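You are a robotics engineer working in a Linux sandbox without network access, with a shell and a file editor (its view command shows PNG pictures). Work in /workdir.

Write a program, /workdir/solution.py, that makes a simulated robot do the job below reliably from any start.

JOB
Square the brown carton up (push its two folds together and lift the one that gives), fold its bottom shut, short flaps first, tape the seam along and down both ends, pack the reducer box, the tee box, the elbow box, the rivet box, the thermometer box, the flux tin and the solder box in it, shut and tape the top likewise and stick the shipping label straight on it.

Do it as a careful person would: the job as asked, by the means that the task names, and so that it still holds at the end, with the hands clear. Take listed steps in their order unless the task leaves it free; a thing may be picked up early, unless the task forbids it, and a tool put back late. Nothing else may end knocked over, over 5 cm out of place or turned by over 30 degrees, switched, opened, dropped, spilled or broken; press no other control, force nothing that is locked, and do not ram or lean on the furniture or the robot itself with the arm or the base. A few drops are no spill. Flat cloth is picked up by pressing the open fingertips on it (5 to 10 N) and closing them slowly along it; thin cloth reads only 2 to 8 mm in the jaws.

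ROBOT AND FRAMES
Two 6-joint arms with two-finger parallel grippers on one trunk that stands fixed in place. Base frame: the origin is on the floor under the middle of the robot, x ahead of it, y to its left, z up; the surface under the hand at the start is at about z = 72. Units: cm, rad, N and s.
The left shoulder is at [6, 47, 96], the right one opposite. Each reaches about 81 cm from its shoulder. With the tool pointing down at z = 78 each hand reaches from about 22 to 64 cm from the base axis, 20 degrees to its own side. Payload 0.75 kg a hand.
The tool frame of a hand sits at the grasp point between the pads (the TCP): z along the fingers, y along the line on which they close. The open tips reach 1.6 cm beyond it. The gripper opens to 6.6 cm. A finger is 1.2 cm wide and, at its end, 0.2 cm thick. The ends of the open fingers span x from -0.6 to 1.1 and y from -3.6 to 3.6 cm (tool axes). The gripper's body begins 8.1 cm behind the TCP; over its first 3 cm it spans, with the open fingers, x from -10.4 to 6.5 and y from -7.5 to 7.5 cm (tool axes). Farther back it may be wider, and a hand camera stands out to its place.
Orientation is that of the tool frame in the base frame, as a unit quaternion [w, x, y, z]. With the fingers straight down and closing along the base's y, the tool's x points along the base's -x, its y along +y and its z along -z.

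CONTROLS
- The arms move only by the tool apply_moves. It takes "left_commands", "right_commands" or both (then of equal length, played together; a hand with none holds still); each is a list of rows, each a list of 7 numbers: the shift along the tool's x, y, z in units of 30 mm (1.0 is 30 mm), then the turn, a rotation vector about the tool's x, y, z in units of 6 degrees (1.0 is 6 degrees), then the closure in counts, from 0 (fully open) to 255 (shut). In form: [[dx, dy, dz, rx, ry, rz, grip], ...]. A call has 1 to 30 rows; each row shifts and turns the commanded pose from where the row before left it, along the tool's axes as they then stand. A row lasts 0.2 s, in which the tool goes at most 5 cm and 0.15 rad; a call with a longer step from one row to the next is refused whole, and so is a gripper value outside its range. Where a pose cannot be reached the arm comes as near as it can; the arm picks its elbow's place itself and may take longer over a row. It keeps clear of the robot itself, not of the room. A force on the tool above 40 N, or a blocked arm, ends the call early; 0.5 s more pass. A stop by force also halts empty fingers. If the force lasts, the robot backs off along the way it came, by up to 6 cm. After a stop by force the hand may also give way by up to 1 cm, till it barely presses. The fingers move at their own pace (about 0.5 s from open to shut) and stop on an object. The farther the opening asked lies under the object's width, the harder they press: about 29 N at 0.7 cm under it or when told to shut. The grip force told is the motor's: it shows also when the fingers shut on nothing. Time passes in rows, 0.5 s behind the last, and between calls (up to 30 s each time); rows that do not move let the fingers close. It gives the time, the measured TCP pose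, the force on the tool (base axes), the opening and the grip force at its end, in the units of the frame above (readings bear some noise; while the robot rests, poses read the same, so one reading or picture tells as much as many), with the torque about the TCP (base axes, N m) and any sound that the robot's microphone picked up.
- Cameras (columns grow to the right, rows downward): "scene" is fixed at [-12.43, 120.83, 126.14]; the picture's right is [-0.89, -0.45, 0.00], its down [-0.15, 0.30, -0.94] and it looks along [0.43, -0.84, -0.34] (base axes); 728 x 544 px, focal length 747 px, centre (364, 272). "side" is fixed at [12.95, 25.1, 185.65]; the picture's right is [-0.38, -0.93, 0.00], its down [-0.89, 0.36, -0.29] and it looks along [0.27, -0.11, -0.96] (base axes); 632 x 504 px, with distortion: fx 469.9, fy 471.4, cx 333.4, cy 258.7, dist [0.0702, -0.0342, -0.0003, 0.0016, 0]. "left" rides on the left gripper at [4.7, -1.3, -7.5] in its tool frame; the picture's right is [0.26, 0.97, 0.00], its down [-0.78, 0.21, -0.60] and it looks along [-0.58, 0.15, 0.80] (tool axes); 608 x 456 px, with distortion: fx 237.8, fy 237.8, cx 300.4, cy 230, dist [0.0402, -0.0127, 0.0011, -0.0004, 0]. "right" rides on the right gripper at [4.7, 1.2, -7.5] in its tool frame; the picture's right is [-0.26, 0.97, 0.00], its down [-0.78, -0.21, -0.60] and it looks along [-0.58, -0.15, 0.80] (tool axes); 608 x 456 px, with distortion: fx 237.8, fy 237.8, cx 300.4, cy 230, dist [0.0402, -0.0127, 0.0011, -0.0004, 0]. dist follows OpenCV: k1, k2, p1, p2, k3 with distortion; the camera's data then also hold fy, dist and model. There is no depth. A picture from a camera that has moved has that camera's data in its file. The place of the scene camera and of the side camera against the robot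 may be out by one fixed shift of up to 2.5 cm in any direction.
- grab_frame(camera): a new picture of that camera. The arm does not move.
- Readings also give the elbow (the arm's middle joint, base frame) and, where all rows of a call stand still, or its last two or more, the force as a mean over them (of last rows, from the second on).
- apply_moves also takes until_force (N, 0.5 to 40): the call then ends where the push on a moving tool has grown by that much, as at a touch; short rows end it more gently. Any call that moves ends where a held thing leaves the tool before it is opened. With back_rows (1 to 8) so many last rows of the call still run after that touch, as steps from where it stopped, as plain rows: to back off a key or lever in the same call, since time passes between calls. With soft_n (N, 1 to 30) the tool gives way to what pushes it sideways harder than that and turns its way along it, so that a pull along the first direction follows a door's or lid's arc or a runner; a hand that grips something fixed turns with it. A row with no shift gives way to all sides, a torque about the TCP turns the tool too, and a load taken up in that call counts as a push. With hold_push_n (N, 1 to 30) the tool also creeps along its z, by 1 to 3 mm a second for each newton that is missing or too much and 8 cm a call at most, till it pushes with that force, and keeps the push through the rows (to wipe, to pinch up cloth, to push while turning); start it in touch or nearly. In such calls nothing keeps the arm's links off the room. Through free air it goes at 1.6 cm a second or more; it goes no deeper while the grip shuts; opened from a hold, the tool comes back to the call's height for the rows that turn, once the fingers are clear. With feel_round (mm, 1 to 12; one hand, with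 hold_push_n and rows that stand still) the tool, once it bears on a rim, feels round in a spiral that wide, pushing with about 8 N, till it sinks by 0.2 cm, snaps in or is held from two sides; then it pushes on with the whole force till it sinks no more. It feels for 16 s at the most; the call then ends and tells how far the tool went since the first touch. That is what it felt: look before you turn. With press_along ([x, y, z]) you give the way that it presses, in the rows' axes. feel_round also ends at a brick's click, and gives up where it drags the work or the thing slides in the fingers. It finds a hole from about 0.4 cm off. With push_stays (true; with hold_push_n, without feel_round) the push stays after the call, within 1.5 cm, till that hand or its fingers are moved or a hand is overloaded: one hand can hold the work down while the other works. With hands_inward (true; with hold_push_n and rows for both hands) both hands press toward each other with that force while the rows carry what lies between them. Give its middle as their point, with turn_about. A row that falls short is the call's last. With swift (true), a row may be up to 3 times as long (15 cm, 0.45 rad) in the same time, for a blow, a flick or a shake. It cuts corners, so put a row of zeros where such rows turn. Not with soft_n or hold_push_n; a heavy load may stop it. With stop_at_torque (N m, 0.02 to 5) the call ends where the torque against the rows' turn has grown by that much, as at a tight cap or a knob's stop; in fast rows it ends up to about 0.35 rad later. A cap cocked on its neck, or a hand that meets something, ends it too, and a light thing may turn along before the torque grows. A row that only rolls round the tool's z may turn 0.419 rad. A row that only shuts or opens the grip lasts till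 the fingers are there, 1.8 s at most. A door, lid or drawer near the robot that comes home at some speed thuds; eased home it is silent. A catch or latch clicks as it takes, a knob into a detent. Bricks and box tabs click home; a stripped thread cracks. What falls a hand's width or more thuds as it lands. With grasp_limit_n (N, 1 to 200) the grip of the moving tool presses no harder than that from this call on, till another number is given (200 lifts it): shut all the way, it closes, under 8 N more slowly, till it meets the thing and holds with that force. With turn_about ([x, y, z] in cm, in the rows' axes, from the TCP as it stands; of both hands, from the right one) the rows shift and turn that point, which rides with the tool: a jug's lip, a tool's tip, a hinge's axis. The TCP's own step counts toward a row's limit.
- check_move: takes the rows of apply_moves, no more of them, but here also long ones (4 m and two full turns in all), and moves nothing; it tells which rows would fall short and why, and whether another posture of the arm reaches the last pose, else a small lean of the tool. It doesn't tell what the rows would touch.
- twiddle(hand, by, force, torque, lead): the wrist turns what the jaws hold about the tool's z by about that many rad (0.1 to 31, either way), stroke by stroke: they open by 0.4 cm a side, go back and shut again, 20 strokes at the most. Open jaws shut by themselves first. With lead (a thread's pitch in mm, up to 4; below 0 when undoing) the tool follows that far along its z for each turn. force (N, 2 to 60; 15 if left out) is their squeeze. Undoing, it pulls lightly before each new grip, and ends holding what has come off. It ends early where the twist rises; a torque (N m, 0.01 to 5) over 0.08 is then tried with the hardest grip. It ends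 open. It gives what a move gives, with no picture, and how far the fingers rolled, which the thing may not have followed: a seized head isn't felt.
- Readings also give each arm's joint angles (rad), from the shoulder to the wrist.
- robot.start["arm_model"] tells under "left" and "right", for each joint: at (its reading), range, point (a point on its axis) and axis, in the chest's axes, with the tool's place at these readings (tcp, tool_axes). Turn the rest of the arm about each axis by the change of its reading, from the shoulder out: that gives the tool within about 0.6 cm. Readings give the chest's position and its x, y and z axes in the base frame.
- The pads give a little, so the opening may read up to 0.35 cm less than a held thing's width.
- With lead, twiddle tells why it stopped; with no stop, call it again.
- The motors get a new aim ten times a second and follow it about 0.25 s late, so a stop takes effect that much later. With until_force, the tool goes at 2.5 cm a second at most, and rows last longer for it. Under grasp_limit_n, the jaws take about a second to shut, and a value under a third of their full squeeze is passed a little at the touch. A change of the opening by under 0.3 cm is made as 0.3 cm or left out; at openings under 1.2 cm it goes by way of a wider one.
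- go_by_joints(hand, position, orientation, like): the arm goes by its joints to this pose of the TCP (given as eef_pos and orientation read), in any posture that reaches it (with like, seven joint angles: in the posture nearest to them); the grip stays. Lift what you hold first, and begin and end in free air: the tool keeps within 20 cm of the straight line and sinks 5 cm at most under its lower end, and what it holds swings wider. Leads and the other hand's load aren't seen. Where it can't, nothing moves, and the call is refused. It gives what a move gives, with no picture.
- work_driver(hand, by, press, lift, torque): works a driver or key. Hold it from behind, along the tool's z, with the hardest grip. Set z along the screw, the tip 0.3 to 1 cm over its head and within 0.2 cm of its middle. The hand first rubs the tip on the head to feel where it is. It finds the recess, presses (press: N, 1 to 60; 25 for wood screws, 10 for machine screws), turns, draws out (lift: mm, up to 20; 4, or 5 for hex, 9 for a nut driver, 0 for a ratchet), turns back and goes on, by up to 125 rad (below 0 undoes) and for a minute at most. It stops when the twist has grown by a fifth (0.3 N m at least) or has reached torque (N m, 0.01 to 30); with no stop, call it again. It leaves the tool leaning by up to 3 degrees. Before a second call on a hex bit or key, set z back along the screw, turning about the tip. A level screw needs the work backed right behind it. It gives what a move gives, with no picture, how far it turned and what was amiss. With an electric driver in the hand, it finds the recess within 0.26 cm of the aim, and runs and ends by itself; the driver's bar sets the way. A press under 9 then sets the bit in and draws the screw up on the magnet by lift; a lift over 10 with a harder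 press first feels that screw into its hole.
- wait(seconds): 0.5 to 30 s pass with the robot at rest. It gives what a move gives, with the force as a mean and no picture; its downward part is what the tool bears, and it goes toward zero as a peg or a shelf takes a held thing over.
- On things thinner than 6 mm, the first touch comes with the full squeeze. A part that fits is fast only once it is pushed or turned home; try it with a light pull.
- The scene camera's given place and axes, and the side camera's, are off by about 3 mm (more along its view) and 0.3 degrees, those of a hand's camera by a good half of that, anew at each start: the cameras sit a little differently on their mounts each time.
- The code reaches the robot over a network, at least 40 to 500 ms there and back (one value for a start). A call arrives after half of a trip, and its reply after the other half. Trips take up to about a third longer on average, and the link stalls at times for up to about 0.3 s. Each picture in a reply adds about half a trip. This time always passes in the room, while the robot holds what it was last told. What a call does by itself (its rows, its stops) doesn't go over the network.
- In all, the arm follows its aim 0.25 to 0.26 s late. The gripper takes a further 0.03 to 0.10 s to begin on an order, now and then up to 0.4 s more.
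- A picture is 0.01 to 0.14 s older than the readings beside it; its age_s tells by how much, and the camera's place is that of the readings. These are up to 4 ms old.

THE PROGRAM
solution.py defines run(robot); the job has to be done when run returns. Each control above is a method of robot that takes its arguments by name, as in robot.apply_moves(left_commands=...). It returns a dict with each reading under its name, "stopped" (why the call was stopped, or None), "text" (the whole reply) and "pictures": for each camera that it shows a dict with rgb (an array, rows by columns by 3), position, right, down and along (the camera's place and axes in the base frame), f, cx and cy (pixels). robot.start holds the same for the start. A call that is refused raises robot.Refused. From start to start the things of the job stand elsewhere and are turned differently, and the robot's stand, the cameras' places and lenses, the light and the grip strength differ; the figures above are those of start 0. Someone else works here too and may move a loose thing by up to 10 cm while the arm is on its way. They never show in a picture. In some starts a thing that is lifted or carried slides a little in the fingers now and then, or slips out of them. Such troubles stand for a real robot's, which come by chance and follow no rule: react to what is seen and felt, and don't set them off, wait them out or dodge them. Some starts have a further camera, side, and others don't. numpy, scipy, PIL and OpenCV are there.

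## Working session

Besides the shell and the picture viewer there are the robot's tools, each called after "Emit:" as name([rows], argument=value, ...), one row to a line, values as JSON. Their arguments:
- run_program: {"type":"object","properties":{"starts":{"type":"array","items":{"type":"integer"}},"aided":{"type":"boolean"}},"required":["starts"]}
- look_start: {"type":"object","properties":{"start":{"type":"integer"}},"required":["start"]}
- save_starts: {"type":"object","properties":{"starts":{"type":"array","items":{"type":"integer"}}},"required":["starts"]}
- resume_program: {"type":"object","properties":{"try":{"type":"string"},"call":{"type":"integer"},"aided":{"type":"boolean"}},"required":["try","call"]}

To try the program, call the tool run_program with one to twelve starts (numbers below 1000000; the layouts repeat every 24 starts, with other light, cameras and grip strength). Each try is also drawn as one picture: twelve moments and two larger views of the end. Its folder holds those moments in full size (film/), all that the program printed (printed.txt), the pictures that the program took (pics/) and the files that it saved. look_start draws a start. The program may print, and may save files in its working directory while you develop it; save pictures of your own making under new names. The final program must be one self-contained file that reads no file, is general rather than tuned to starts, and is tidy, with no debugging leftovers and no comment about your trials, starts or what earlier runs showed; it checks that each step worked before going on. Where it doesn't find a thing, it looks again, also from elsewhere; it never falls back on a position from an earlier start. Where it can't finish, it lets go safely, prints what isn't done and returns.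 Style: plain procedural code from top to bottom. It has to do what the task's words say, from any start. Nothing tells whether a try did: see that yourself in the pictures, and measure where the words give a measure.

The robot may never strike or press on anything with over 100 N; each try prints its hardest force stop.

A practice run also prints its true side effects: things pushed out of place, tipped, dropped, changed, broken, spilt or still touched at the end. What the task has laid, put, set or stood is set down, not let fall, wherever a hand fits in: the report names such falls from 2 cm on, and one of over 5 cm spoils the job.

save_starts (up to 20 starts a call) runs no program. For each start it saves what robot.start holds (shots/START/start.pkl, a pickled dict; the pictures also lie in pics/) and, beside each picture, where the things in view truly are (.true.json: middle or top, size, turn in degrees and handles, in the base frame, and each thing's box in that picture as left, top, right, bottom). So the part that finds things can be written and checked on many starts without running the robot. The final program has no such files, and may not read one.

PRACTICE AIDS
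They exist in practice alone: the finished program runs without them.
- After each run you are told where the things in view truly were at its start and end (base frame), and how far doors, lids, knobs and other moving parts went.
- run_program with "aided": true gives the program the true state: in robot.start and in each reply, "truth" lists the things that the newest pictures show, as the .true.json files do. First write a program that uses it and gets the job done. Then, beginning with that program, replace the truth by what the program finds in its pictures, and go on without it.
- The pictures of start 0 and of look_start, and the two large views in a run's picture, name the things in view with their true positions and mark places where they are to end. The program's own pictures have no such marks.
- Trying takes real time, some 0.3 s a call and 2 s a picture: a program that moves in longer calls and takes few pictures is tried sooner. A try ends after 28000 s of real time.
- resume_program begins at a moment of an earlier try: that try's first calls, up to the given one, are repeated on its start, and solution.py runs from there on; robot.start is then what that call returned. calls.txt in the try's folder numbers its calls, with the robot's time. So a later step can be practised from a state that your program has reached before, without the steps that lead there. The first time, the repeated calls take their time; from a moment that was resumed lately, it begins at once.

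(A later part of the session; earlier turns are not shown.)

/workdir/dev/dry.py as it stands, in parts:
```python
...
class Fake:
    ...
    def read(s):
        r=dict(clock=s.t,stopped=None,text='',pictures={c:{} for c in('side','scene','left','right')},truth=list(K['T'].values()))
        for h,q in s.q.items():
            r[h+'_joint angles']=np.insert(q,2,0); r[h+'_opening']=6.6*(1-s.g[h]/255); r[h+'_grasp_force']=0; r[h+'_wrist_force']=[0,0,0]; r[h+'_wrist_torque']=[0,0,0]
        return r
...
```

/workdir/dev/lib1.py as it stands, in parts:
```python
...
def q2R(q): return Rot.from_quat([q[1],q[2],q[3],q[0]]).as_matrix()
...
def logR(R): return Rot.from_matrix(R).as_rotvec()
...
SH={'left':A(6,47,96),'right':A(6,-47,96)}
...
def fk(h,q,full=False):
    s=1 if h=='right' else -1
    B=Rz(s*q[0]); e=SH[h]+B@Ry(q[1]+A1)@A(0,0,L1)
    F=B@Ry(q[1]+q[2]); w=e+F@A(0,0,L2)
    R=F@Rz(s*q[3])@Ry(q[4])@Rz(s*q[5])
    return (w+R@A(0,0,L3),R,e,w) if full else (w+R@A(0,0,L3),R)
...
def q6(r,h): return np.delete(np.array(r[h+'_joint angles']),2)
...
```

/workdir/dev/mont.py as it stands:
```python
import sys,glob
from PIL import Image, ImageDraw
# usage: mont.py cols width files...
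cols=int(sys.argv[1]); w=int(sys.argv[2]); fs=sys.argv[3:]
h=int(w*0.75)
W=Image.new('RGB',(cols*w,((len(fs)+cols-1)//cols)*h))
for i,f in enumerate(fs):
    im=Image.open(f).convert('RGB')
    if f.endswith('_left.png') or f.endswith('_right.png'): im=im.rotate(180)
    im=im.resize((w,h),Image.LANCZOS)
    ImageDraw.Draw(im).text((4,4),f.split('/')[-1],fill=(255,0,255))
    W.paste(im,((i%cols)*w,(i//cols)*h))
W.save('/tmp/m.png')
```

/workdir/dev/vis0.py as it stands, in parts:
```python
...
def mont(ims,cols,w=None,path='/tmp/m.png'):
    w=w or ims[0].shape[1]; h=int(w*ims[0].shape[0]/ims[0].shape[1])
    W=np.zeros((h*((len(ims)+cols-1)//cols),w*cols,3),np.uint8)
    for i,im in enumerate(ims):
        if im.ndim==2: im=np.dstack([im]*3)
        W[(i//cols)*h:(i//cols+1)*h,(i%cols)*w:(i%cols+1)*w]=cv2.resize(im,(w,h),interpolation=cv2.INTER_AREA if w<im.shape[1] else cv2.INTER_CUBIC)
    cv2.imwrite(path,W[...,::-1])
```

Emit:
run_program(starts=[8,11,22,1,3,5,14,17], aided=true)

```text
start 8: the program ran to its end; ended at 27 s after 21 calls; force stops 0; side effects: none; picture: runs/064_start8/film.png
truly, at the start (base frame, cm): brown carton middle [45.4, 2.7, 72.2], turned -90.0 degrees; reducer box middle [32.1, 45.3, 75.2], turned 9.0 degrees; brown carton inside top [41.0, 2.7, 80.8], turned -90.0 degrees; tee box middle [42.4, 46.7, 74.8], turned 4.0 degrees; elbow box middle [33.1, 37.6, 74.6], turned 8.0 degrees; rivet box middle [43.5, 39.0, 74.5], turned 11.0 degrees; thermometer box middle [34.2, 29.9, 74.7], turned 5.0 degrees; flux tin middle [44.5, 31.2, 74.6], turned 7.0 degrees; solder box middle [35.2, 22.1, 75.0], turned 10.0 degrees; shipping label middle [54.9, -49.4, 80.7], turned -80.0 degrees; brown carton front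 bottom flap middle [36.1, 2.7, 72.2], turned to 0.0 degrees (shut 90.0, open 0.0); brown carton left bottom flap middle [36.4, 6.2, 72.9], turned to 0.0 degrees (shut 90.0, open 0.0); brown carton back bottom flap middle [36.1, -14.3, 73.2], turned to 0.0 degrees (shut 90.0, open 0.0); brown carton left wall middle [45.4, 6.2, 72.9], turned to 2.0 degrees (shut 90.0, open 0.0); order board middle [38.8, 34.4, 72.6], turned 7.0 degrees; brown carton back wall middle [45.5, -14.3, 73.2], turned to 178.0 degrees (shut 90.0, open 0.0)
truly, at the end (base frame, cm): brown carton middle [45.4, 2.7, 72.2], turned -90.0 degrees; reducer box middle [32.1, 45.3, 75.2], turned 9.0 degrees; brown carton inside top [41.0, 2.7, 80.8], turned -90.0 degrees; tee box middle [42.4, 46.7, 74.8], turned 4.0 degrees; elbow box middle [33.1, 37.6, 74.6], turned 8.0 degrees; rivet box middle [43.5, 39.0, 74.5], turned 11.0 degrees; thermometer box middle [34.2, 29.9, 74.7], turned 5.0 degrees; flux tin middle [44.5, 31.2, 74.6], turned 7.0 degrees; solder box middle [35.2, 22.1, 75.0], turned 10.0 degrees; shipping label middle [54.9, -49.4, 80.7], turned -80.0 degrees; red tape gun middle [45.2, -35.0, 76.1], turned 10.0 degrees; tape board middle [46.9, -43.6, 72.6], turned -80.0 degrees; label feeder middle [57.5, -49.0, 76.9], turned -80.0 degrees; order board middle [38.8, 34.4, 72.6], turned 7.0 degrees; brown carton right wall middle [45.5, -17.8, 72.5], turned to 2.0 degrees (shut 90.0, open 0.0); brown carton right bottom flap middle [36.5, -17.8, 72.5], turned to -0.0 degrees (shut 90.0, open 0.0)
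truly, parts that move: brown carton front bottom flap turns from 90 (shut) to 0 (open) degrees: 0 at the start, 0 to 0 on the way, 0 at the end; brown carton left bottom flap turns from 90 (shut) to 0 (open) degrees: 0 at the start, 0 to 0 on the way, 0 at the end; brown carton back bottom flap turns from 90 (shut) to 0 (open) degrees: 0 at the start, 0 to 0 on the way, 0 at the end; brown carton left wall turns from 90 (shut) to 0 (open) degrees: 2 at the start, 2 to 2 on the way, 2 at the end; brown carton back wall turns from 90 (shut) to 0 (open) degrees: 178 at the start, 178 to 178 on the way, 178 at the end; brown carton back top flap turns from 90 (shut) to 0 (open) degrees: 0 at the start, 0 to 0 on the way, 0 at the end; brown carton right bottom flap turns from 90 (shut) to 0 (open) degrees: -0 at the start, -0 to -0 on the way, -0 at the end; brown carton right wall turns from 90 (shut) to 0 (open) degrees: 2 at the start, 2 to 2 on the way, 2 at the end

start 11: the program ran to its end; ended at 20 s after 21 calls; force stops 0; side effects: none; picture: runs/064_start11/film.png
truly, at the start (base frame, cm): brown carton middle [45.8, 3.1, 72.2], turned -96.0 degrees; reducer box middle [64.0, 32.9, 75.2], turned -103.0 degrees; brown carton inside top [41.4, 3.6, 80.8], turned -96.0 degrees; tee box middle [61.4, 22.8, 74.8], turned -108.0 degrees; elbow box middle [56.5, 34.9, 74.6], turned -104.0 degrees; rivet box middle [53.8, 24.8, 74.5], turned -101.0 degrees; thermometer box middle [48.9, 36.8, 74.7], turned -107.0 degrees; flux tin middle [46.3, 26.8, 74.6], turned -105.0 degrees; solder box middle [41.4, 38.8, 75.0], turned -102.0 degrees; shipping label middle [50.8, -47.9, 80.7], turned -89.0 degrees; brown carton back bottom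 flap middle [34.8, -12.8, 73.2], turned to 0.0 degrees (shut 90.0, open 0.0); brown carton front bottom flap middle [36.5, 4.1, 72.2], turned to 0.0 degrees (shut 90.0, open 0.0); brown carton left bottom flap middle [37.2, 7.5, 72.9], turned to 0.0 degrees (shut 90.0, open 0.0); brown carton back wall middle [44.1, -13.8, 73.2], turned to 178.0 degrees (shut 90.0, open 0.0); brown carton right bottom flap middle [34.8, -16.4, 72.5], turned to -0.0 degrees (shut 90.0, open 0.0); brown carton left wall middle [46.2, 6.6, 72.9], turned to 2.0 degrees (shut 90.0, open 0.0)
truly, at the end (base frame, cm): brown carton middle [45.8, 3.1, 72.2], turned -96.0 degrees; reducer box middle [64.0, 32.9, 75.2], turned -103.0 degrees; brown carton inside top [41.4, 3.6, 80.8], turned -96.0 degrees; tee box middle [61.4, 22.8, 74.8], turned -108.0 degrees; elbow box middle [56.5, 34.9, 74.6], turned -104.0 degrees; rivet box middle [53.8, 24.8, 74.5], turned -101.0 degrees; thermometer box middle [48.9, 36.8, 74.7], turned -107.0 degrees; flux tin middle [46.3, 26.8, 74.6], turned -105.0 degrees; solder box middle [41.4, 38.8, 75.0], turned -102.0 degrees; shipping label middle [50.8, -47.9, 80.7], turned -89.0 degrees; label feeder middle [53.4, -47.8, 76.9], turned -89.0 degrees; red tape gun middle [43.2, -32.2, 76.1], turned 1.0 degrees; tape board middle [43.6, -41.1, 72.6], turned -89.0 degrees; order board middle [51.4, 30.8, 72.6], turned -105.0 degrees; brown carton right wall middle [43.8, -17.3, 72.5], turned to 2.0 degrees (shut 90.0, open 0.0); brown carton right bottom flap middle [34.8, -16.4, 72.5], turned to -0.0 degrees (shut 90.0, open 0.0)
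truly, parts that move: brown carton back bottom flap turns from 90 (shut) to 0 (open) degrees: 0 at the start, 0 to 0 on the way, 0 at the end; brown carton front bottom flap turns from 90 (shut) to 0 (open) degrees: 0 at the start, 0 to 0 on the way, 0 at the end; brown carton left bottom flap turns from 90 (shut) to 0 (open) degrees: 0 at the start, 0 to 0 on the way, 0 at the end; brown carton back wall turns from 90 (shut) to 0 (open) degrees: 178 at the start, 178 to 178 on the way, 178 at the end; brown carton right bottom flap turns from 90 (shut) to 0 (open) degrees: -0 at the start, -0 to -0 on the way, -0 at the end; brown carton left wall turns from 90 (shut) to 0 (open) degrees: 2 at the start, 2 to 2 on the way, 2 at the end; brown carton right wall turns from 90 (shut) to 0 (open) degrees: 2 at the start, 2 to 2 on the way, 2 at the end; brown carton back top flap turns from 90 (shut) to 0 (open) degrees: 0 at the start, 0 to 0 on the way, 0 at the end

start 22: the program ran to its end; ended at 18 s after 21 calls; force stops 0; side effects: none; picture: runs/064_start22/film.png
truly, at the start (base frame, cm): brown carton middle [48.0, 5.2, 72.2], turned -126.0 degrees; reducer box middle [39.0, 27.8, 75.2], turned 129.0 degrees; brown carton inside top [44.4, 7.8, 80.8], turned -126.0 degrees; tee box middle [32.7, 36.1, 74.8], turned 124.0 degrees; elbow box middle [45.2, 32.5, 74.6], turned 128.0 degrees; rivet box middle [38.9, 40.8, 74.5], turned 131.0 degrees; thermometer box middle [51.5, 37.2, 74.7], turned 125.0 degrees; flux tin middle [45.2, 45.5, 74.6], turned 127.0 degrees; solder box middle [57.7, 41.9, 75.0], turned 130.0 degrees; shipping label middle [54.4, -49.3, 80.7], turned -84.0 degrees; order board middle [45.2, 39.0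, 72.6], turned 127.0 degrees; brown carton back bottom flap middle [30.4, -2.9, 73.2], turned to 0.0 degrees (shut 90.0, open 0.0); brown carton back wall middle [37.9, -8.5, 73.2], turned to 178.0 degrees (shut 90.0, open 0.0); brown carton right bottom flap middle [28.6, -6.0, 72.5], turned to -0.0 degrees (shut 90.0, open 0.0); brown carton back top flap middle [45.5, -14.1, 73.2], turned to 0.0 degrees (shut 90.0, open 0.0); brown carton front bottom flap middle [40.5, 10.7, 72.2], turned to 0.0 degrees (shut 90.0, open 0.0)
truly, at the end (base frame, cm): brown carton middle [48.0, 5.2, 72.2], turned -126.0 degrees; reducer box middle [39.0, 27.8, 75.2], turned 129.0 degrees; brown carton inside top [44.4, 7.8, 80.8], turned -126.0 degrees; tee box middle [32.7, 36.1, 74.8], turned 124.0 degrees; elbow box middle [45.2, 32.5, 74.6], turned 128.0 degrees; rivet box middle [38.9, 40.8, 74.5], turned 131.0 degrees; thermometer box middle [51.5, 37.2, 74.7], turned 125.0 degrees; flux tin middle [45.2, 45.5, 74.6], turned 127.0 degrees; solder box middle [57.7, 41.9, 75.0], turned 130.0 degrees; shipping label middle [54.4, -49.3, 80.7], turned -84.0 degrees; red tape gun middle [45.5, -34.3, 76.1], turned 6.0 degrees; tape board middle [46.6, -43.1, 72.6], turned -84.0 degrees; order board middle [45.2, 39.0, 72.6], turned 127.0 degrees; label feeder middle [56.9, -49.0, 76.9], turned -84.0 degrees; brown carton right top flap middle [43.1, -16.7, 72.5], turned to -0.0 degrees (shut 90.0, open 0.0); brown carton back top flap middle [45.5, -14.1, 73.2], turned to 0.0 degrees (shut 90.0, open 0.0)
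truly, parts that move: brown carton back bottom flap turns from 90 (shut) to 0 (open) degrees: 0 at the start, 0 to 0 on the way, 0 at the end; brown carton back wall turns from 90 (shut) to 0 (open) degrees: 178 at the start, 178 to 178 on the way, 178 at the end; brown carton right bottom flap turns from 90 (shut) to 0 (open) degrees: -0 at the start, -0 to -0 on the way, -0 at the end; brown carton back top flap turns from 90 (shut) to 0 (open) degrees: 0 at the start, 0 to 0 on the way, 0 at the end; brown carton front bottom flap turns from 90 (shut) to 0 (open) degrees: 0 at the start, 0 to 0 on the way, 0 at the end; brown carton left bottom flap turns from 90 (shut) to 0 (open) degrees: 0 at the start, 0 to 0 on the way, 0 at the end; brown carton right top flap turns from 90 (shut) to 0 (open) degrees: -0 at the start, -0 to -0 on the way, -0 at the end; brown carton right wall turns from 90 (shut) to 0 (open) degrees: 2 at the start, 2 to 2 on the way, 2 at the end

start 1: the program ran to its end; ended at 20 s after 21 calls; force stops 0; side effects: none; picture: runs/064_start1/film.png
truly, at the start (base frame, cm): brown carton middle [38.5, 14.0, 72.2], turned -90.0 degrees; reducer box middle [55.2, 44.4, 75.2], turned -146.0 degrees; brown carton inside top [34.0, 14.0, 80.8], turned -90.0 degrees; tee box middle [46.4, 38.8, 74.8], turned -151.0 degrees; elbow box middle [51.1, 51.0, 74.6], turned -147.0 degrees; rivet box middle [42.3, 45.4, 74.5], turned -144.0 degrees; thermometer box middle [46.9, 57.6, 74.7], turned -150.0 degrees; flux tin middle [38.1, 52.0, 74.6], turned -148.0 degrees; solder box middle [42.8, 64.2, 75.0], turned -145.0 degrees; shipping label middle [49.0, -39.0, 80.7], turned -90.0 degrees; brown carton back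 bottom flap middle [29.1, -3.0, 73.2], turned to 0.0 degrees (shut 90.0, open 0.0); brown carton back wall middle [38.5, -3.0, 73.2], turned to 178.0 degrees (shut 90.0, open 0.0); brown carton front bottom flap middle [29.1, 14.0, 72.2], turned to 0.0 degrees (shut 90.0, open 0.0); brown carton left bottom flap middle [29.5, 17.5, 72.9], turned to 0.0 degrees (shut 90.0, open 0.0); order board middle [44.6, 51.5, 72.6], turned -148.0 degrees; brown carton left wall middle [38.5, 17.5, 72.9], turned to 2.0 degrees (shut 90.0, open 0.0)
truly, at the end (base frame, cm): brown carton middle [38.5, 14.0, 72.2], turned -90.0 degrees; reducer box middle [55.2, 44.4, 75.2], turned -146.0 degrees; brown carton inside top [34.0, 14.0, 80.8], turned -90.0 degrees; tee box middle [46.4, 38.8, 74.8], turned -151.0 degrees; elbow box middle [51.1, 51.0, 74.6], turned -147.0 degrees; rivet box middle [42.3, 45.4, 74.5], turned -144.0 degrees; thermometer box middle [46.9, 57.6, 74.7], turned -150.0 degrees; flux tin middle [38.1, 52.0, 74.6], turned -148.0 degrees; solder box middle [42.8, 64.2, 75.0], turned -145.0 degrees; shipping label middle [49.0, -39.0, 80.7], turned -90.0 degrees; label feeder middle [51.6, -39.0, 76.9], turned -90.0 degrees; order board middle [44.6, 51.5, 72.6], turned -148.0 degrees; tape board middle [42.0, -32.0, 72.6], turned -90.0 degrees; red tape gun middle [41.9, -23.2, 76.1], turned 0.0 degrees; brown carton left wall middle [38.5, 17.5, 72.9], turned to 2.0 degrees (shut 90.0, open 0.0); brown carton left top flap middle [47.5, 17.5, 72.9], turned to 0.0 degrees (shut 90.0, open 0.0)
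truly, parts that move: brown carton back bottom flap turns from 90 (shut) to 0 (open) degrees: 0 at the start, 0 to 0 on the way, 0 at the end; brown carton back wall turns from 90 (shut) to 0 (open) degrees: 178 at the start, 178 to 178 on the way, 178 at the end; brown carton front bottom flap turns from 90 (shut) to 0 (open) degrees: 0 at the start, 0 to 0 on the way, 0 at the end; brown carton left bottom flap turns from 90 (shut) to 0 (open) degrees: 0 at the start, 0 to 0 on the way, 0 at the end; brown carton left wall turns from 90 (shut) to 0 (open) degrees: 2 at the start, 2 to 2 on the way, 2 at the end; brown carton left top flap turns from 90 (shut) to 0 (open) degrees: 0 at the start, 0 to 0 on the way, 0 at the end; brown carton front top flap turns from 90 (shut) to 0 (open) degrees: 0 at the start, 0 to 0 on the way, 0 at the end; brown carton right bottom flap turns from 90 (shut) to 0 (open) degrees: -0 at the start, -0 to -0 on the way, -0 at the end

start 3: the program ran to its end; ended at 18 s after 21 calls; force stops 0; side effects: none; picture: runs/064_start3/film.png
truly, at the start (base frame, cm): brown carton middle [37.1, 11.9, 72.2], turned -84.0 degrees; reducer box middle [55.9, 38.8, 75.2], turned -151.0 degrees; brown carton inside top [32.7, 11.5, 80.8], turned -84.0 degrees; tee box middle [46.7, 34.1, 74.8], turned -156.0 degrees; elbow box middle [52.4, 45.8, 74.6], turned -152.0 degrees; rivet box middle [43.1, 41.1, 74.5], turned -149.0 degrees; thermometer box middle [48.9, 52.7, 74.7], turned -155.0 degrees; flux tin middle [39.6, 48.0, 74.6], turned -153.0 degrees; solder box middle [45.3, 59.7, 75.0], turned -150.0 degrees; shipping label middle [55.3, -36.5, 80.7], turned -78.0 degrees; brown carton front bottom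 flap middle [27.8, 11.0, 72.2], turned to 0.0 degrees (shut 90.0, open 0.0); brown carton left bottom flap middle [27.8, 14.5, 72.9], turned to 0.0 degrees (shut 90.0, open 0.0); brown carton back bottom flap middle [29.5, -5.9, 73.2], turned to 0.0 degrees (shut 90.0, open 0.0); brown carton left wall middle [36.8, 15.4, 72.9], turned to 2.0 degrees (shut 90.0, open 0.0); brown carton back wall middle [38.8, -5.0, 73.2], turned to 178.0 degrees (shut 90.0, open 0.0); brown carton front top flap middle [46.5, 12.8, 72.2], turned to 0.0 degrees (shut 90.0, open 0.0)
truly, at the end (base frame, cm): brown carton middle [37.1, 11.9, 72.2], turned -84.0 degrees; reducer box middle [55.9, 38.8, 75.2], turned -151.0 degrees; brown carton inside top [32.7, 11.5, 80.8], turned -84.0 degrees; tee box middle [46.7, 34.1, 74.8], turned -156.0 degrees; elbow box middle [52.4, 45.8, 74.6], turned -152.0 degrees; rivet box middle [43.1, 41.1, 74.5], turned -149.0 degrees; thermometer box middle [48.9, 52.7, 74.7], turned -155.0 degrees; flux tin middle [39.6, 48.0, 74.6], turned -153.0 degrees; solder box middle [45.3, 59.7, 75.0], turned -150.0 degrees; shipping label middle [55.3, -36.5, 80.7], turned -78.0 degrees; order board middle [46.0, 46.9, 72.6], turned -153.0 degrees; label feeder middle [57.9, -36.0, 76.9], turned -78.0 degrees; tape board middle [47.1, -31.1, 72.6], turned -78.0 degrees; red tape gun middle [45.1, -22.5, 76.1], turned 12.0 degrees; brown carton left top flap middle [45.7, 16.3, 72.9], turned to 0.0 degrees (shut 90.0, open 0.0); carton leaflet middle [76.0, 36.9, 85.3], turned -91.0 degrees
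truly, parts that move: brown carton front bottom flap turns from 90 (shut) to 0 (open) degrees: 0 at the start, 0 to 0 on the way, 0 at the end; brown carton left bottom flap turns from 90 (shut) to 0 (open) degrees: 0 at the start, 0 to 0 on the way, 0 at the end; brown carton back bottom flap turns from 90 (shut) to 0 (open) degrees: 0 at the start, 0 to 0 on the way, 0 at the end; brown carton left wall turns from 90 (shut) to 0 (open) degrees: 2 at the start, 2 to 2 on the way, 2 at the end; brown carton back wall turns from 90 (shut) to 0 (open) degrees: 178 at the start, 178 to 178 on the way, 178 at the end; brown carton front top flap turns from 90 (shut) to 0 (open) degrees: 0 at the start, 0 to 0 on the way, 0 at the end; brown carton left top flap turns from 90 (shut) to 0 (open) degrees: 0 at the start, 0 to 0 on the way, 0 at the end; brown carton right bottom flap turns from 90 (shut) to 0 (open) degrees: -0 at the start, -0 to -0 on the way, -0 at the end

start 5: the program ran to its end; ended at 20 s after 21 calls; force stops 0; side effects: none; picture: runs/064_start5/film.png
truly, at the start (base frame, cm): brown carton middle [33.0, 3.1, 72.2], turned -74.0 degrees; reducer box middle [39.8, 50.7, 75.2], turned 8.0 degrees; brown carton inside top [28.8, 1.8, 80.8], turned -74.0 degrees; tee box middle [50.1, 51.7, 74.8], turned 3.0 degrees; elbow box middle [40.5, 42.9, 74.6], turned 7.0 degrees; rivet box middle [50.9, 43.9, 74.5], turned 10.0 degrees; thermometer box middle [41.3, 35.2, 74.7], turned 4.0 degrees; flux tin middle [51.6, 36.2, 74.6], turned 6.0 degrees; solder box middle [42.0, 27.4, 75.0], turned 9.0 degrees; shipping label middle [49.2, -49.0, 80.7], turned -88.0 degrees; brown carton left wall middle [32.0, 6.5, 72.9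], turned to 2.0 degrees (shut 90.0, open 0.0); brown carton left bottom flap middle [23.4, 3.9, 72.9], turned to 0.0 degrees (shut 90.0, open 0.0); brown carton front bottom flap middle [24.0, 0.5, 72.2], turned to 0.0 degrees (shut 90.0, open 0.0); brown carton left top flap middle [40.7, 9.0, 72.9], turned to 0.0 degrees (shut 90.0, open 0.0); brown carton front top flap middle [42.0, 5.8, 72.2], turned to 0.0 degrees (shut 90.0, open 0.0); brown carton back wall middle [37.8, -13.2, 73.2], turned to 178.0 degrees (shut 90.0, open 0.0)
truly, at the end (base frame, cm): brown carton middle [33.0, 3.1, 72.2], turned -74.0 degrees; reducer box middle [39.8, 50.7, 75.2], turned 8.0 degrees; brown carton inside top [28.8, 1.8, 80.8], turned -74.0 degrees; tee box middle [50.1, 51.7, 74.8], turned 3.0 degrees; elbow box middle [40.5, 42.9, 74.6], turned 7.0 degrees; rivet box middle [50.9, 43.9, 74.5], turned 10.0 degrees; thermometer box middle [41.3, 35.2, 74.7], turned 4.0 degrees; flux tin middle [51.6, 36.2, 74.6], turned 6.0 degrees; solder box middle [42.0, 27.4, 75.0], turned 9.0 degrees; shipping label middle [49.2, -49.0, 80.7], turned -88.0 degrees; label feeder middle [51.8, -48.9, 76.9], turned -88.0 degrees; red tape gun middle [41.6, -33.4, 76.1], turned 2.0 degrees; tape board middle [42.0, -42.2, 72.6], turned -88.0 degrees; order board middle [46.1, 39.6, 72.6], turned 6.0 degrees; carton leaflet middle [69.5, 24.4, 85.3], turned -90.0 degrees; brown carton right bottom flap middle [30.2, -19.1, 72.5], turned to -0.0 degrees (shut 90.0, open 0.0)
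truly, parts that move: brown carton left wall turns from 90 (shut) to 0 (open) degrees: 2 at the start, 2 to 2 on the way, 2 at the end; brown carton left bottom flap turns from 90 (shut) to 0 (open) degrees: 0 at the start, 0 to 0 on the way, 0 at the end; brown carton front bottom flap turns from 90 (shut) to 0 (open) degrees: 0 at the start, 0 to 0 on the way, 0 at the end; brown carton left top flap turns from 90 (shut) to 0 (open) degrees: 0 at the start, 0 to 0 on the way, 0 at the end; brown carton front top flap turns from 90 (shut) to 0 (open) degrees: 0 at the start, 0 to 0 on the way, 0 at the end; brown carton back wall turns from 90 (shut) to 0 (open) degrees: 178 at the start, 178 to 178 on the way, 178 at the end; brown carton back bottom flap turns from 90 (shut) to 0 (open) degrees: 0 at the start, 0 to 0 on the way, 0 at the end; brown carton back top flap turns from 90 (shut) to 0 (open) degrees: 0 at the start, 0 to 0 on the way, 0 at the end

start 14: the program ran to its end; ended at 20 s after 21 calls; force stops 0; side effects: none; picture: runs/064_start14/film.png
truly, at the start (base frame, cm): brown carton middle [39.9, 3.9, 72.2], turned -81.0 degrees; reducer box middle [61.7, 33.4, 75.2], turned -126.0 degrees; brown carton inside top [35.5, 3.2, 80.8], turned -81.0 degrees; tee box middle [55.4, 25.2, 74.8], turned -131.0 degrees; elbow box middle [55.5, 38.2, 74.6], turned -127.0 degrees; rivet box middle [49.2, 30.0, 74.5], turned -124.0 degrees; thermometer box middle [49.3, 43.0, 74.7], turned -130.0 degrees; flux tin middle [43.0, 34.7, 74.6], turned -128.0 degrees; solder box middle [43.2, 47.7, 75.0], turned -125.0 degrees; shipping label middle [60.3, -46.3, 80.7], turned -90.0 degrees; brown carton left bottom flap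 middle [30.4, 5.9, 72.9], turned to 0.0 degrees (shut 90.0, open 0.0); brown carton front bottom flap middle [30.6, 2.4, 72.2], turned to 0.0 degrees (shut 90.0, open 0.0); brown carton left wall middle [39.3, 7.4, 72.9], turned to 2.0 degrees (shut 90.0, open 0.0); brown carton back bottom flap middle [33.3, -14.4, 73.2], turned to 0.0 degrees (shut 90.0, open 0.0); brown carton back wall middle [42.6, -12.9, 73.2], turned to 178.0 degrees (shut 90.0, open 0.0); order board middle [49.3, 36.5, 72.6], turned -128.0 degrees
truly, at the end (base frame, cm): brown carton middle [39.9, 3.9, 72.2], turned -81.0 degrees; reducer box middle [61.7, 33.4, 75.2], turned -126.0 degrees; brown carton inside top [35.5, 3.2, 80.8], turned -81.0 degrees; tee box middle [55.4, 25.2, 74.8], turned -131.0 degrees; elbow box middle [55.5, 38.2, 74.6], turned -127.0 degrees; rivet box middle [49.2, 30.0, 74.5], turned -124.0 degrees; thermometer box middle [49.3, 43.0, 74.7], turned -130.0 degrees; flux tin middle [43.0, 34.7, 74.6], turned -128.0 degrees; solder box middle [43.2, 47.7, 75.0], turned -125.0 degrees; shipping label middle [60.3, -46.3, 80.7], turned -90.0 degrees; order board middle [49.3, 36.5, 72.6], turned -128.0 degrees; tape board middle [53.3, -39.3, 72.6], turned -90.0 degrees; red tape gun middle [53.1, -30.4, 76.1], turned 0.0 degrees; label feeder middle [62.9, -46.3, 76.9], turned -90.0 degrees; brown carton right bottom flap middle [34.3, -17.8, 72.5], turned to -0.0 degrees (shut 90.0, open 0.0); brown carton right wall middle [43.2, -16.4, 72.5], turned to 2.0 degrees (shut 90.0, open 0.0)
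truly, parts that move: brown carton left bottom flap turns from 90 (shut) to 0 (open) degrees: 0 at the start, 0 to 0 on the way, 0 at the end; brown carton front bottom flap turns from 90 (shut) to 0 (open) degrees: 0 at the start, 0 to 0 on the way, 0 at the end; brown carton left wall turns from 90 (shut) to 0 (open) degrees: 2 at the start, 2 to 2 on the way, 2 at the end; brown carton back bottom flap turns from 90 (shut) to 0 (open) degrees: 0 at the start, 0 to 0 on the way, 0 at the end; brown carton back wall turns from 90 (shut) to 0 (open) degrees: 178 at the start, 178 to 178 on the way, 178 at the end; brown carton left top flap turns from 90 (shut) to 0 (open) degrees: 0 at the start, 0 to 0 on the way, 0 at the end; brown carton back top flap turns from 90 (shut) to 0 (open) degrees: 0 at the start, 0 to 0 on the way, 0 at the end; brown carton right bottom flap turns from 90 (shut) to 0 (open) degrees: -0 at the start, -0 to -0 on the way, -0 at the end

start 17: the program ran to its end; ended at 19 s after 21 calls; force stops 0; side effects: none; picture: runs/064_start17/film.png
truly, at the start (base frame, cm): brown carton middle [34.8, 14.7, 72.2], turned -87.0 degrees; reducer box middle [38.3, 36.7, 75.2], turned 137.0 degrees; brown carton inside top [30.3, 14.4, 80.8], turned -87.0 degrees; tee box middle [31.0, 44.1, 74.8], turned 132.0 degrees; elbow box middle [43.9, 42.1, 74.6], turned 136.0 degrees; rivet box middle [36.5, 49.5, 74.5], turned 139.0 degrees; thermometer box middle [49.4, 47.6, 74.7], turned 133.0 degrees; flux tin middle [42.1, 55.0, 74.6], turned 135.0 degrees; solder box middle [55.0, 53.1, 75.0], turned 138.0 degrees; shipping label middle [54.7, -38.8, 80.7], turned -81.0 degrees; brown carton back bottom flap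 middle [26.3, -2.8, 73.2], turned to 0.0 degrees (shut 90.0, open 0.0); brown carton back wall middle [35.7, -2.3, 73.2], turned to 178.0 degrees (shut 90.0, open 0.0); brown carton front bottom flap middle [25.4, 14.1, 72.2], turned to 0.0 degrees (shut 90.0, open 0.0); brown carton left bottom flap middle [25.6, 17.7, 72.9], turned to 0.0 degrees (shut 90.0, open 0.0); brown carton left wall middle [34.6, 18.2, 72.9], turned to 2.0 degrees (shut 90.0, open 0.0); brown carton back top flap middle [45.1, -1.8, 73.2], turned to 0.0 degrees (shut 90.0, open 0.0)
truly, at the end (base frame, cm): brown carton middle [34.8, 14.7, 72.2], turned -87.0 degrees; reducer box middle [38.3, 36.7, 75.2], turned 137.0 degrees; brown carton inside top [30.3, 14.4, 80.8], turned -87.0 degrees; tee box middle [31.0, 44.1, 74.8], turned 132.0 degrees; elbow box middle [43.9, 42.1, 74.6], turned 136.0 degrees; rivet box middle [36.5, 49.5, 74.5], turned 139.0 degrees; thermometer box middle [49.4, 47.6, 74.7], turned 133.0 degrees; flux tin middle [42.1, 55.0, 74.6], turned 135.0 degrees; solder box middle [55.0, 53.1, 75.0], turned 138.0 degrees; shipping label middle [54.7, -38.8, 80.7], turned -81.0 degrees; order board middle [43.0, 48.6, 72.6], turned 135.0 degrees; label feeder middle [57.3, -38.4, 76.9], turned -81.0 degrees; tape board middle [46.7, -32.9, 72.6], turned -81.0 degrees; red tape gun middle [45.3, -24.2, 76.1], turned 9.0 degrees; brown carton left top flap middle [43.6, 18.6, 72.9], turned to 0.0 degrees (shut 90.0, open 0.0); brown carton left wall middle [34.6, 18.2, 72.9], turned to 2.0 degrees (shut 90.0, open 0.0)
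truly, parts that move: brown carton back bottom flap turns from 90 (shut) to 0 (open) degrees: 0 at the start, 0 to 0 on the way, 0 at the end; brown carton back wall turns from 90 (shut) to 0 (open) degrees: 178 at the start, 178 to 178 on the way, 178 at the end; brown carton front bottom flap turns from 90 (shut) to 0 (open) degrees: 0 at the start, 0 to 0 on the way, 0 at the end; brown carton left bottom flap turns from 90 (shut) to 0 (open) degrees: 0 at the start, 0 to 0 on the way, 0 at the end; brown carton left wall turns from 90 (shut) to 0 (open) degrees: 2 at the start, 2 to 2 on the way, 2 at the end; brown carton back top flap turns from 90 (shut) to 0 (open) degrees: 0 at the start, 0 to 0 on the way, 0 at the end; brown carton left top flap turns from 90 (shut) to 0 (open) degrees: 0 at the start, 0 to 0 on the way, 0 at the end; brown carton front top flap turns from 90 (shut) to 0 (open) degrees: 0 at the start, 0 to 0 on the way, 0 at the end
```

```bash
cd /workdir; for d in runs/064_*; do echo $d $(stat -c %y $d/survey.pkl | cut -c12-19) $(stat -c %y $d/film.png | cut -c12-19) $(stat -c %y $d/pics/000_scene.png | cut -c12-19); done; ls runs/064_start8 runs/064_start8/pics | head -60; cat runs/064_start8/log.txt | cut -c1-250 | head -20
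python3 dev/mont.py 4 450 $(ls runs/064_start8/pics/*png | grep -v /000_ | head -16)
```

```text
runs/064_start1 16:59:04 00:00:00 00:00:00
runs/064_start11 16:58:07 00:00:00 00:00:00
runs/064_start14 16:59:02 00:00:00 00:00:00
runs/064_start17 16:59:05 00:00:00 00:00:00
runs/064_start22 16:59:02 00:00:00 00:00:00
runs/064_start3 16:58:03 00:00:00 00:00:00
runs/064_start5 16:58:08 00:00:00 00:00:00
runs/064_start8 16:58:14 00:00:00 00:00:00
runs/064_start8:
calls.txt
film
film.png
log.txt
pics
printed.txt
solution.py
survey.pkl

runs/064_start8/pics:
000_left.json
000_left.png
000_right.json
000_right.png
000_scene.json
000_scene.png
000_side.json
000_side.png
002_left.json
002_left.png
003_right.json
003_right.png
004_side.json
004_side.png
007_left.json
007_left.png
008_right.json
008_right.png
010_left.json
010_left.png
011_right.json
011_right.png
014_left.json
014_left.png
015_right.json
015_right.png
017_left.json
017_left.png
018_right.json
018_right.png
021_left.json
021_left.png
022_right.json
022_right.png
023_side.json
023_side.png
025_scene.json
025_scene.png
   plan [0.77 0.43 0.97 0.08 1.82 0.78]
[1 2] look l p[37.8 14. 106.1] d[-0.2 -0. 0.1] a1 F[-7. 6. -5.] o6.6 q[0.8 0.4 1. 0.1 1.8 0.8] r p[37.9 -14.2 106. ] d[-0.1 -0.2 0. ] a0 F[4. 4. -0.] o6.6 q[0.8 0.4 1. 0.1 1.8 0.8]
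   plan [ 0.5  -0.49  2.21  0.15  1.13  0.05]
[2 6] look l p[28. 31.9 102. ] d[-0. -0.1 0. ] a0 F[4. -2. 2.] o6.6 q[0.5 -0.5 2.2 0.1 1.1 0.1] r p[27.8 -32. 102.1] d[-0.2 0. 0.1] a1 F[3. 2. 2.] o6.6 q[0.5 -0.5 2.2 0.2 1.1 0. ]
   plan [ 0.43  0.57  1.    0.28  1.7  -0.68]
[3 10] look l p[48.1 22. 99.1] d[0.1 -0. 0.1] a0 F[-8. 4. -3.] o6.6 q[0.4 0.6 1. 0.3 1.7 -0.7] r p[47.9 -22. 99.4] d[-0.1 -0. 0.4] a1 F[-8. -3. -3.] o6.6 q[0.4 0.6 1. 0.3 1.7 -0.7]
   plan [ 1.    0.25  1.58 -0.3   1.39  2.01]
[4 16] look l p[33.1 16. 96.9] d[0.1 0. -0.1] a1 F[3. -5. 0.] o6.6 q[1. 0.3 1.6 -0.3 1.4 2. ] r p[32.8 -16.1 97. ] d[-0.2 -0.1 -0. ] a0 F[4. 5. 1.] o6.6 q[1. 0.2 1.6 -0.3 1.4 2. ]
   plan [-0.06  0.4   1.22  0.63  1.72  1.53]
[5 20] look l p[50. 38.4 104.1] d[0. 0.4 0.1] a0 F[-8. -1. -2.] o6.6 q[-0.1 0.4 1.2 0.6 1.7 1.5] r p[50.1 -38.4 104.1] d[0.1 -0.4 0.1] a1 F[-5. 1. -1.] o6.6 q[-0.1 0.4 1.2 0.6 1.7 1.5]
   plan [ 0.04  0.08  1.67  0.08  1.48 -0.16]
[6 25] look l p[42.1 44. 100. ] d[0.1 0. 0. ] a0 F[7. -1. 1.] o6.6 q[0. 0.1 1.7 0.1 1.5 -0.2] r p[41.8 -44. 99.8] d[-0.2 0. -0.2] a1 F[7. 0. 0.] o6.6 q[0. 0.1 1.7 0.1 1.5 -0.2]
```

View /tmp/m.png

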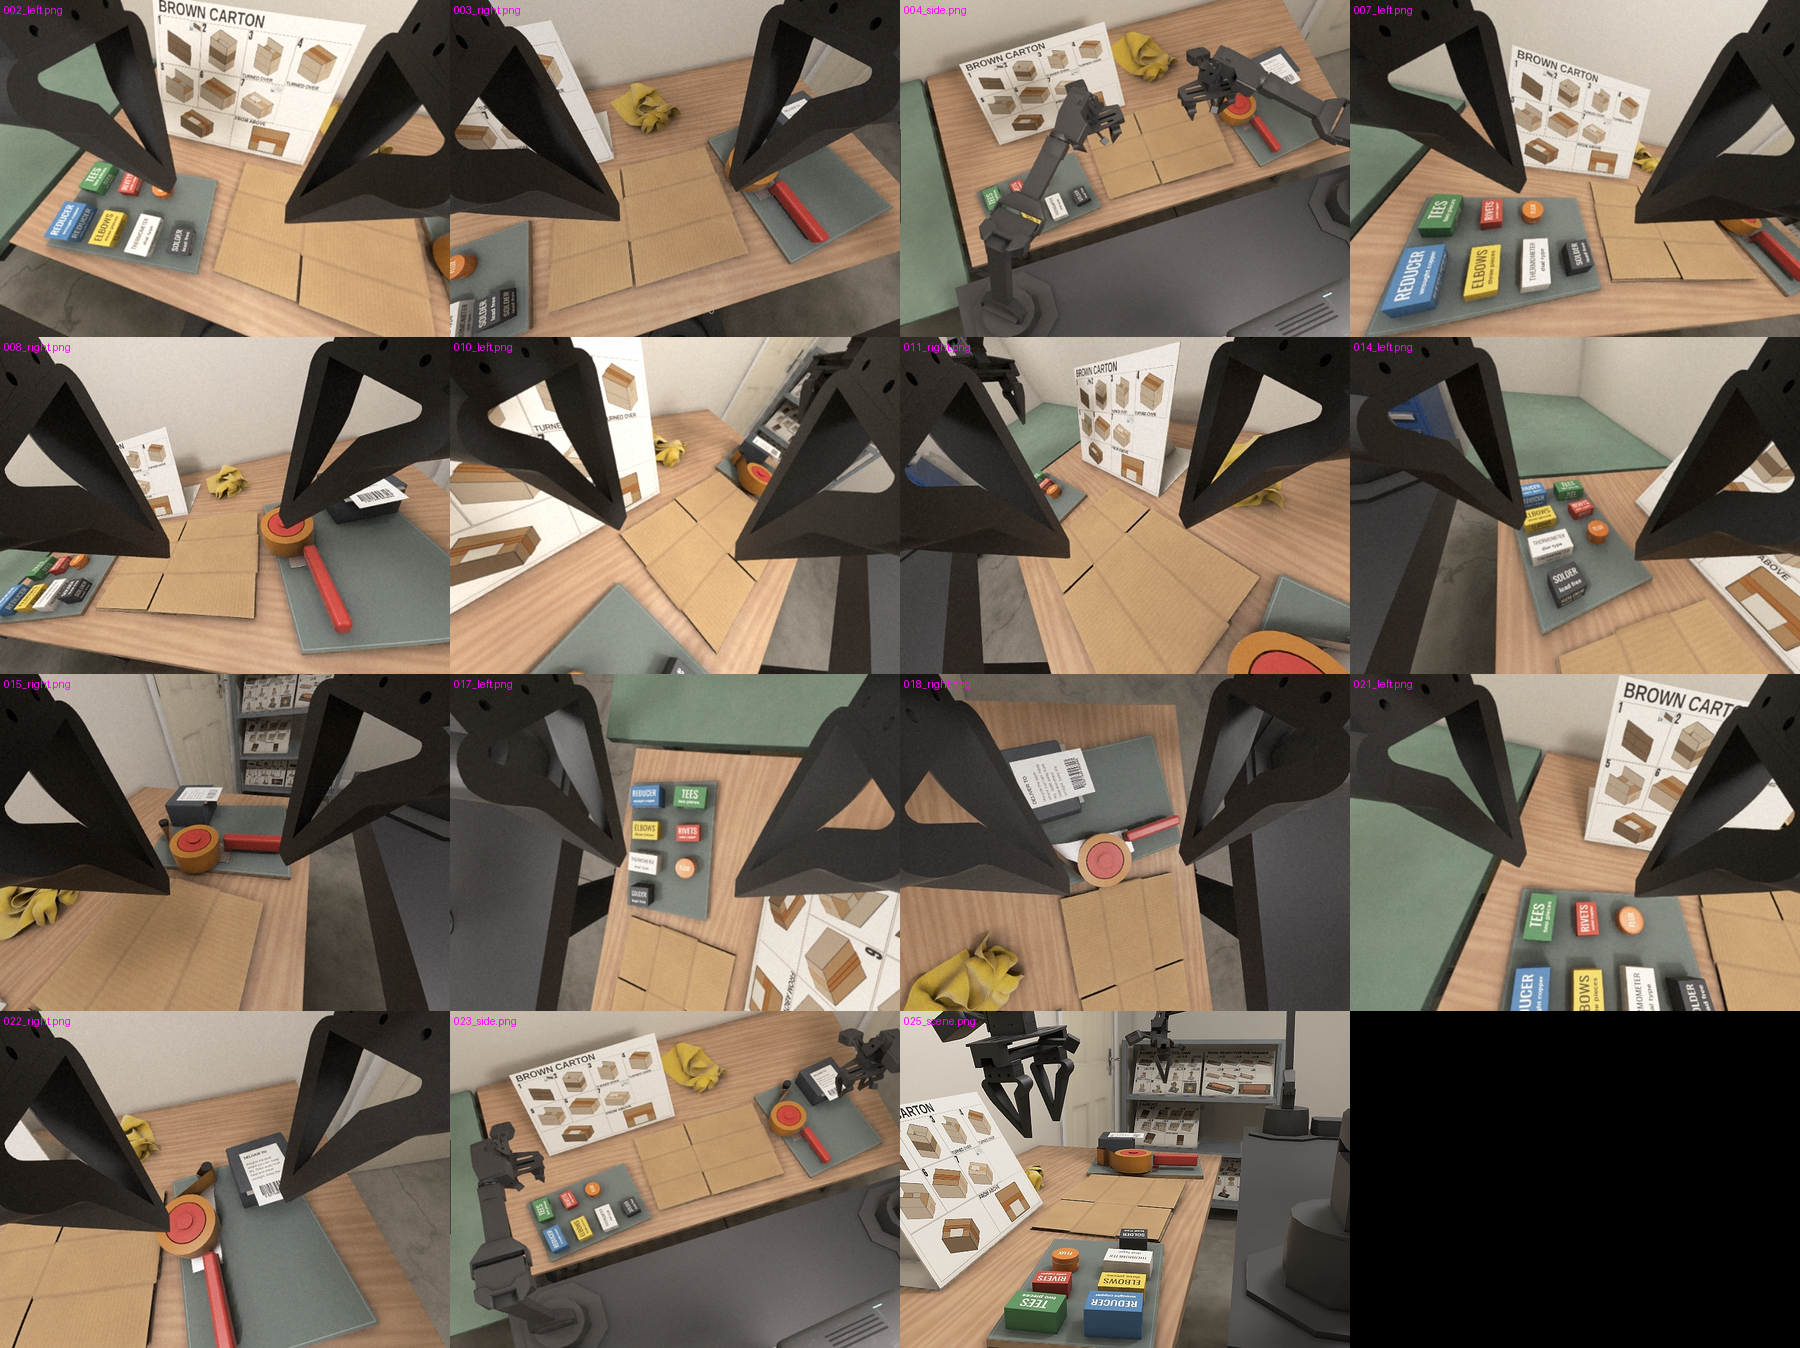

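```bash
cd /workdir
cat > /tmp/t.py <<'E'
exec(open('dev/lib1.py').read()); exec(open('dev/vis0.py').read())
import glob
w=0;w2=0
for f in sorted(glob.glob('shots/*/start.pkl')):
    r=pickle.load(open(f,'rb'))
    for h in SH:
        p,R=fk(h,q6(r,h)); w=max(w,np.linalg.norm(p-r[h+'_eef_pos'])); w2=max(w2,np.linalg.norm(logR(R.T@q2R(r[h+'_orientation']))))
print(w,np.degrees(w2)); print(r.keys()); print({k:(v if k!='rgb' else v.shape) for k,v in r['pictures']['left'].items()})
ims=[]
for s in(22,11,3,5):
    L=pickle.load(open(f'runs/064_start{s}/survey.pkl','rb'))
    for i in (-2,3,1):
        c=L[i][1]; ims.append(c['rgb'])
    print(s,L[-2][1]['position'],L[-1][1]['position'],L[-2][1]['f'])
mont(ims,4,450) if 0 else mont([ims[j*3+i] for i in range(3) for j in range(4)],4,450)
E
python3 /tmp/t.py
```

```text
0.10873374287868692 0.2270146061649736
dict_keys(['stopped', 'text', 'clock', 'left_eef_pos', 'left_orientation', 'left_wrist_force', 'left_wrist_torque', 'left_opening', 'left_grasp_force', 'left_joint angles', 'left_elbow', 'right_eef_pos', 'right_orientation', 'right_wrist_force', 'right_wrist_torque', 'right_opening', 'right_grasp_force', 'right_joint angles', 'right_elbow', 'chest position', 'chest axes', 'pictures', 'arm_model'])
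{'position': array([ 38.81,  31.  , 104.51]), 'right': array([-0.25,  0.97,  0.01]), 'down': array([0.79, 0.2 , 0.59]), 'along': array([ 0.57,  0.15, -0.81]), 'f': 237.8, 'cx': 300.4, 'cy': 230.0, 'fy': 237.8, 'dist': array([ 0.04, -0.01,  0.  , -0.  ,  0.  ]), 'model': 'radial', 'age_s': 0.116, 'rgb': (456, 608, 3)}
22 [ 21.63   1.77 188.81] [ -3.4   82.17 120.97] 462.1
11 [ 50.02   4.36 188.27] [ -0.2   76.88 125.07] 394.2
3 [  6.82   0.38 185.75] [ 12.58 107.06 107.67] 520.0
5 [ -4.02  -0.63 185.06] [ -6.43 120.13 143.88] 475.8
```

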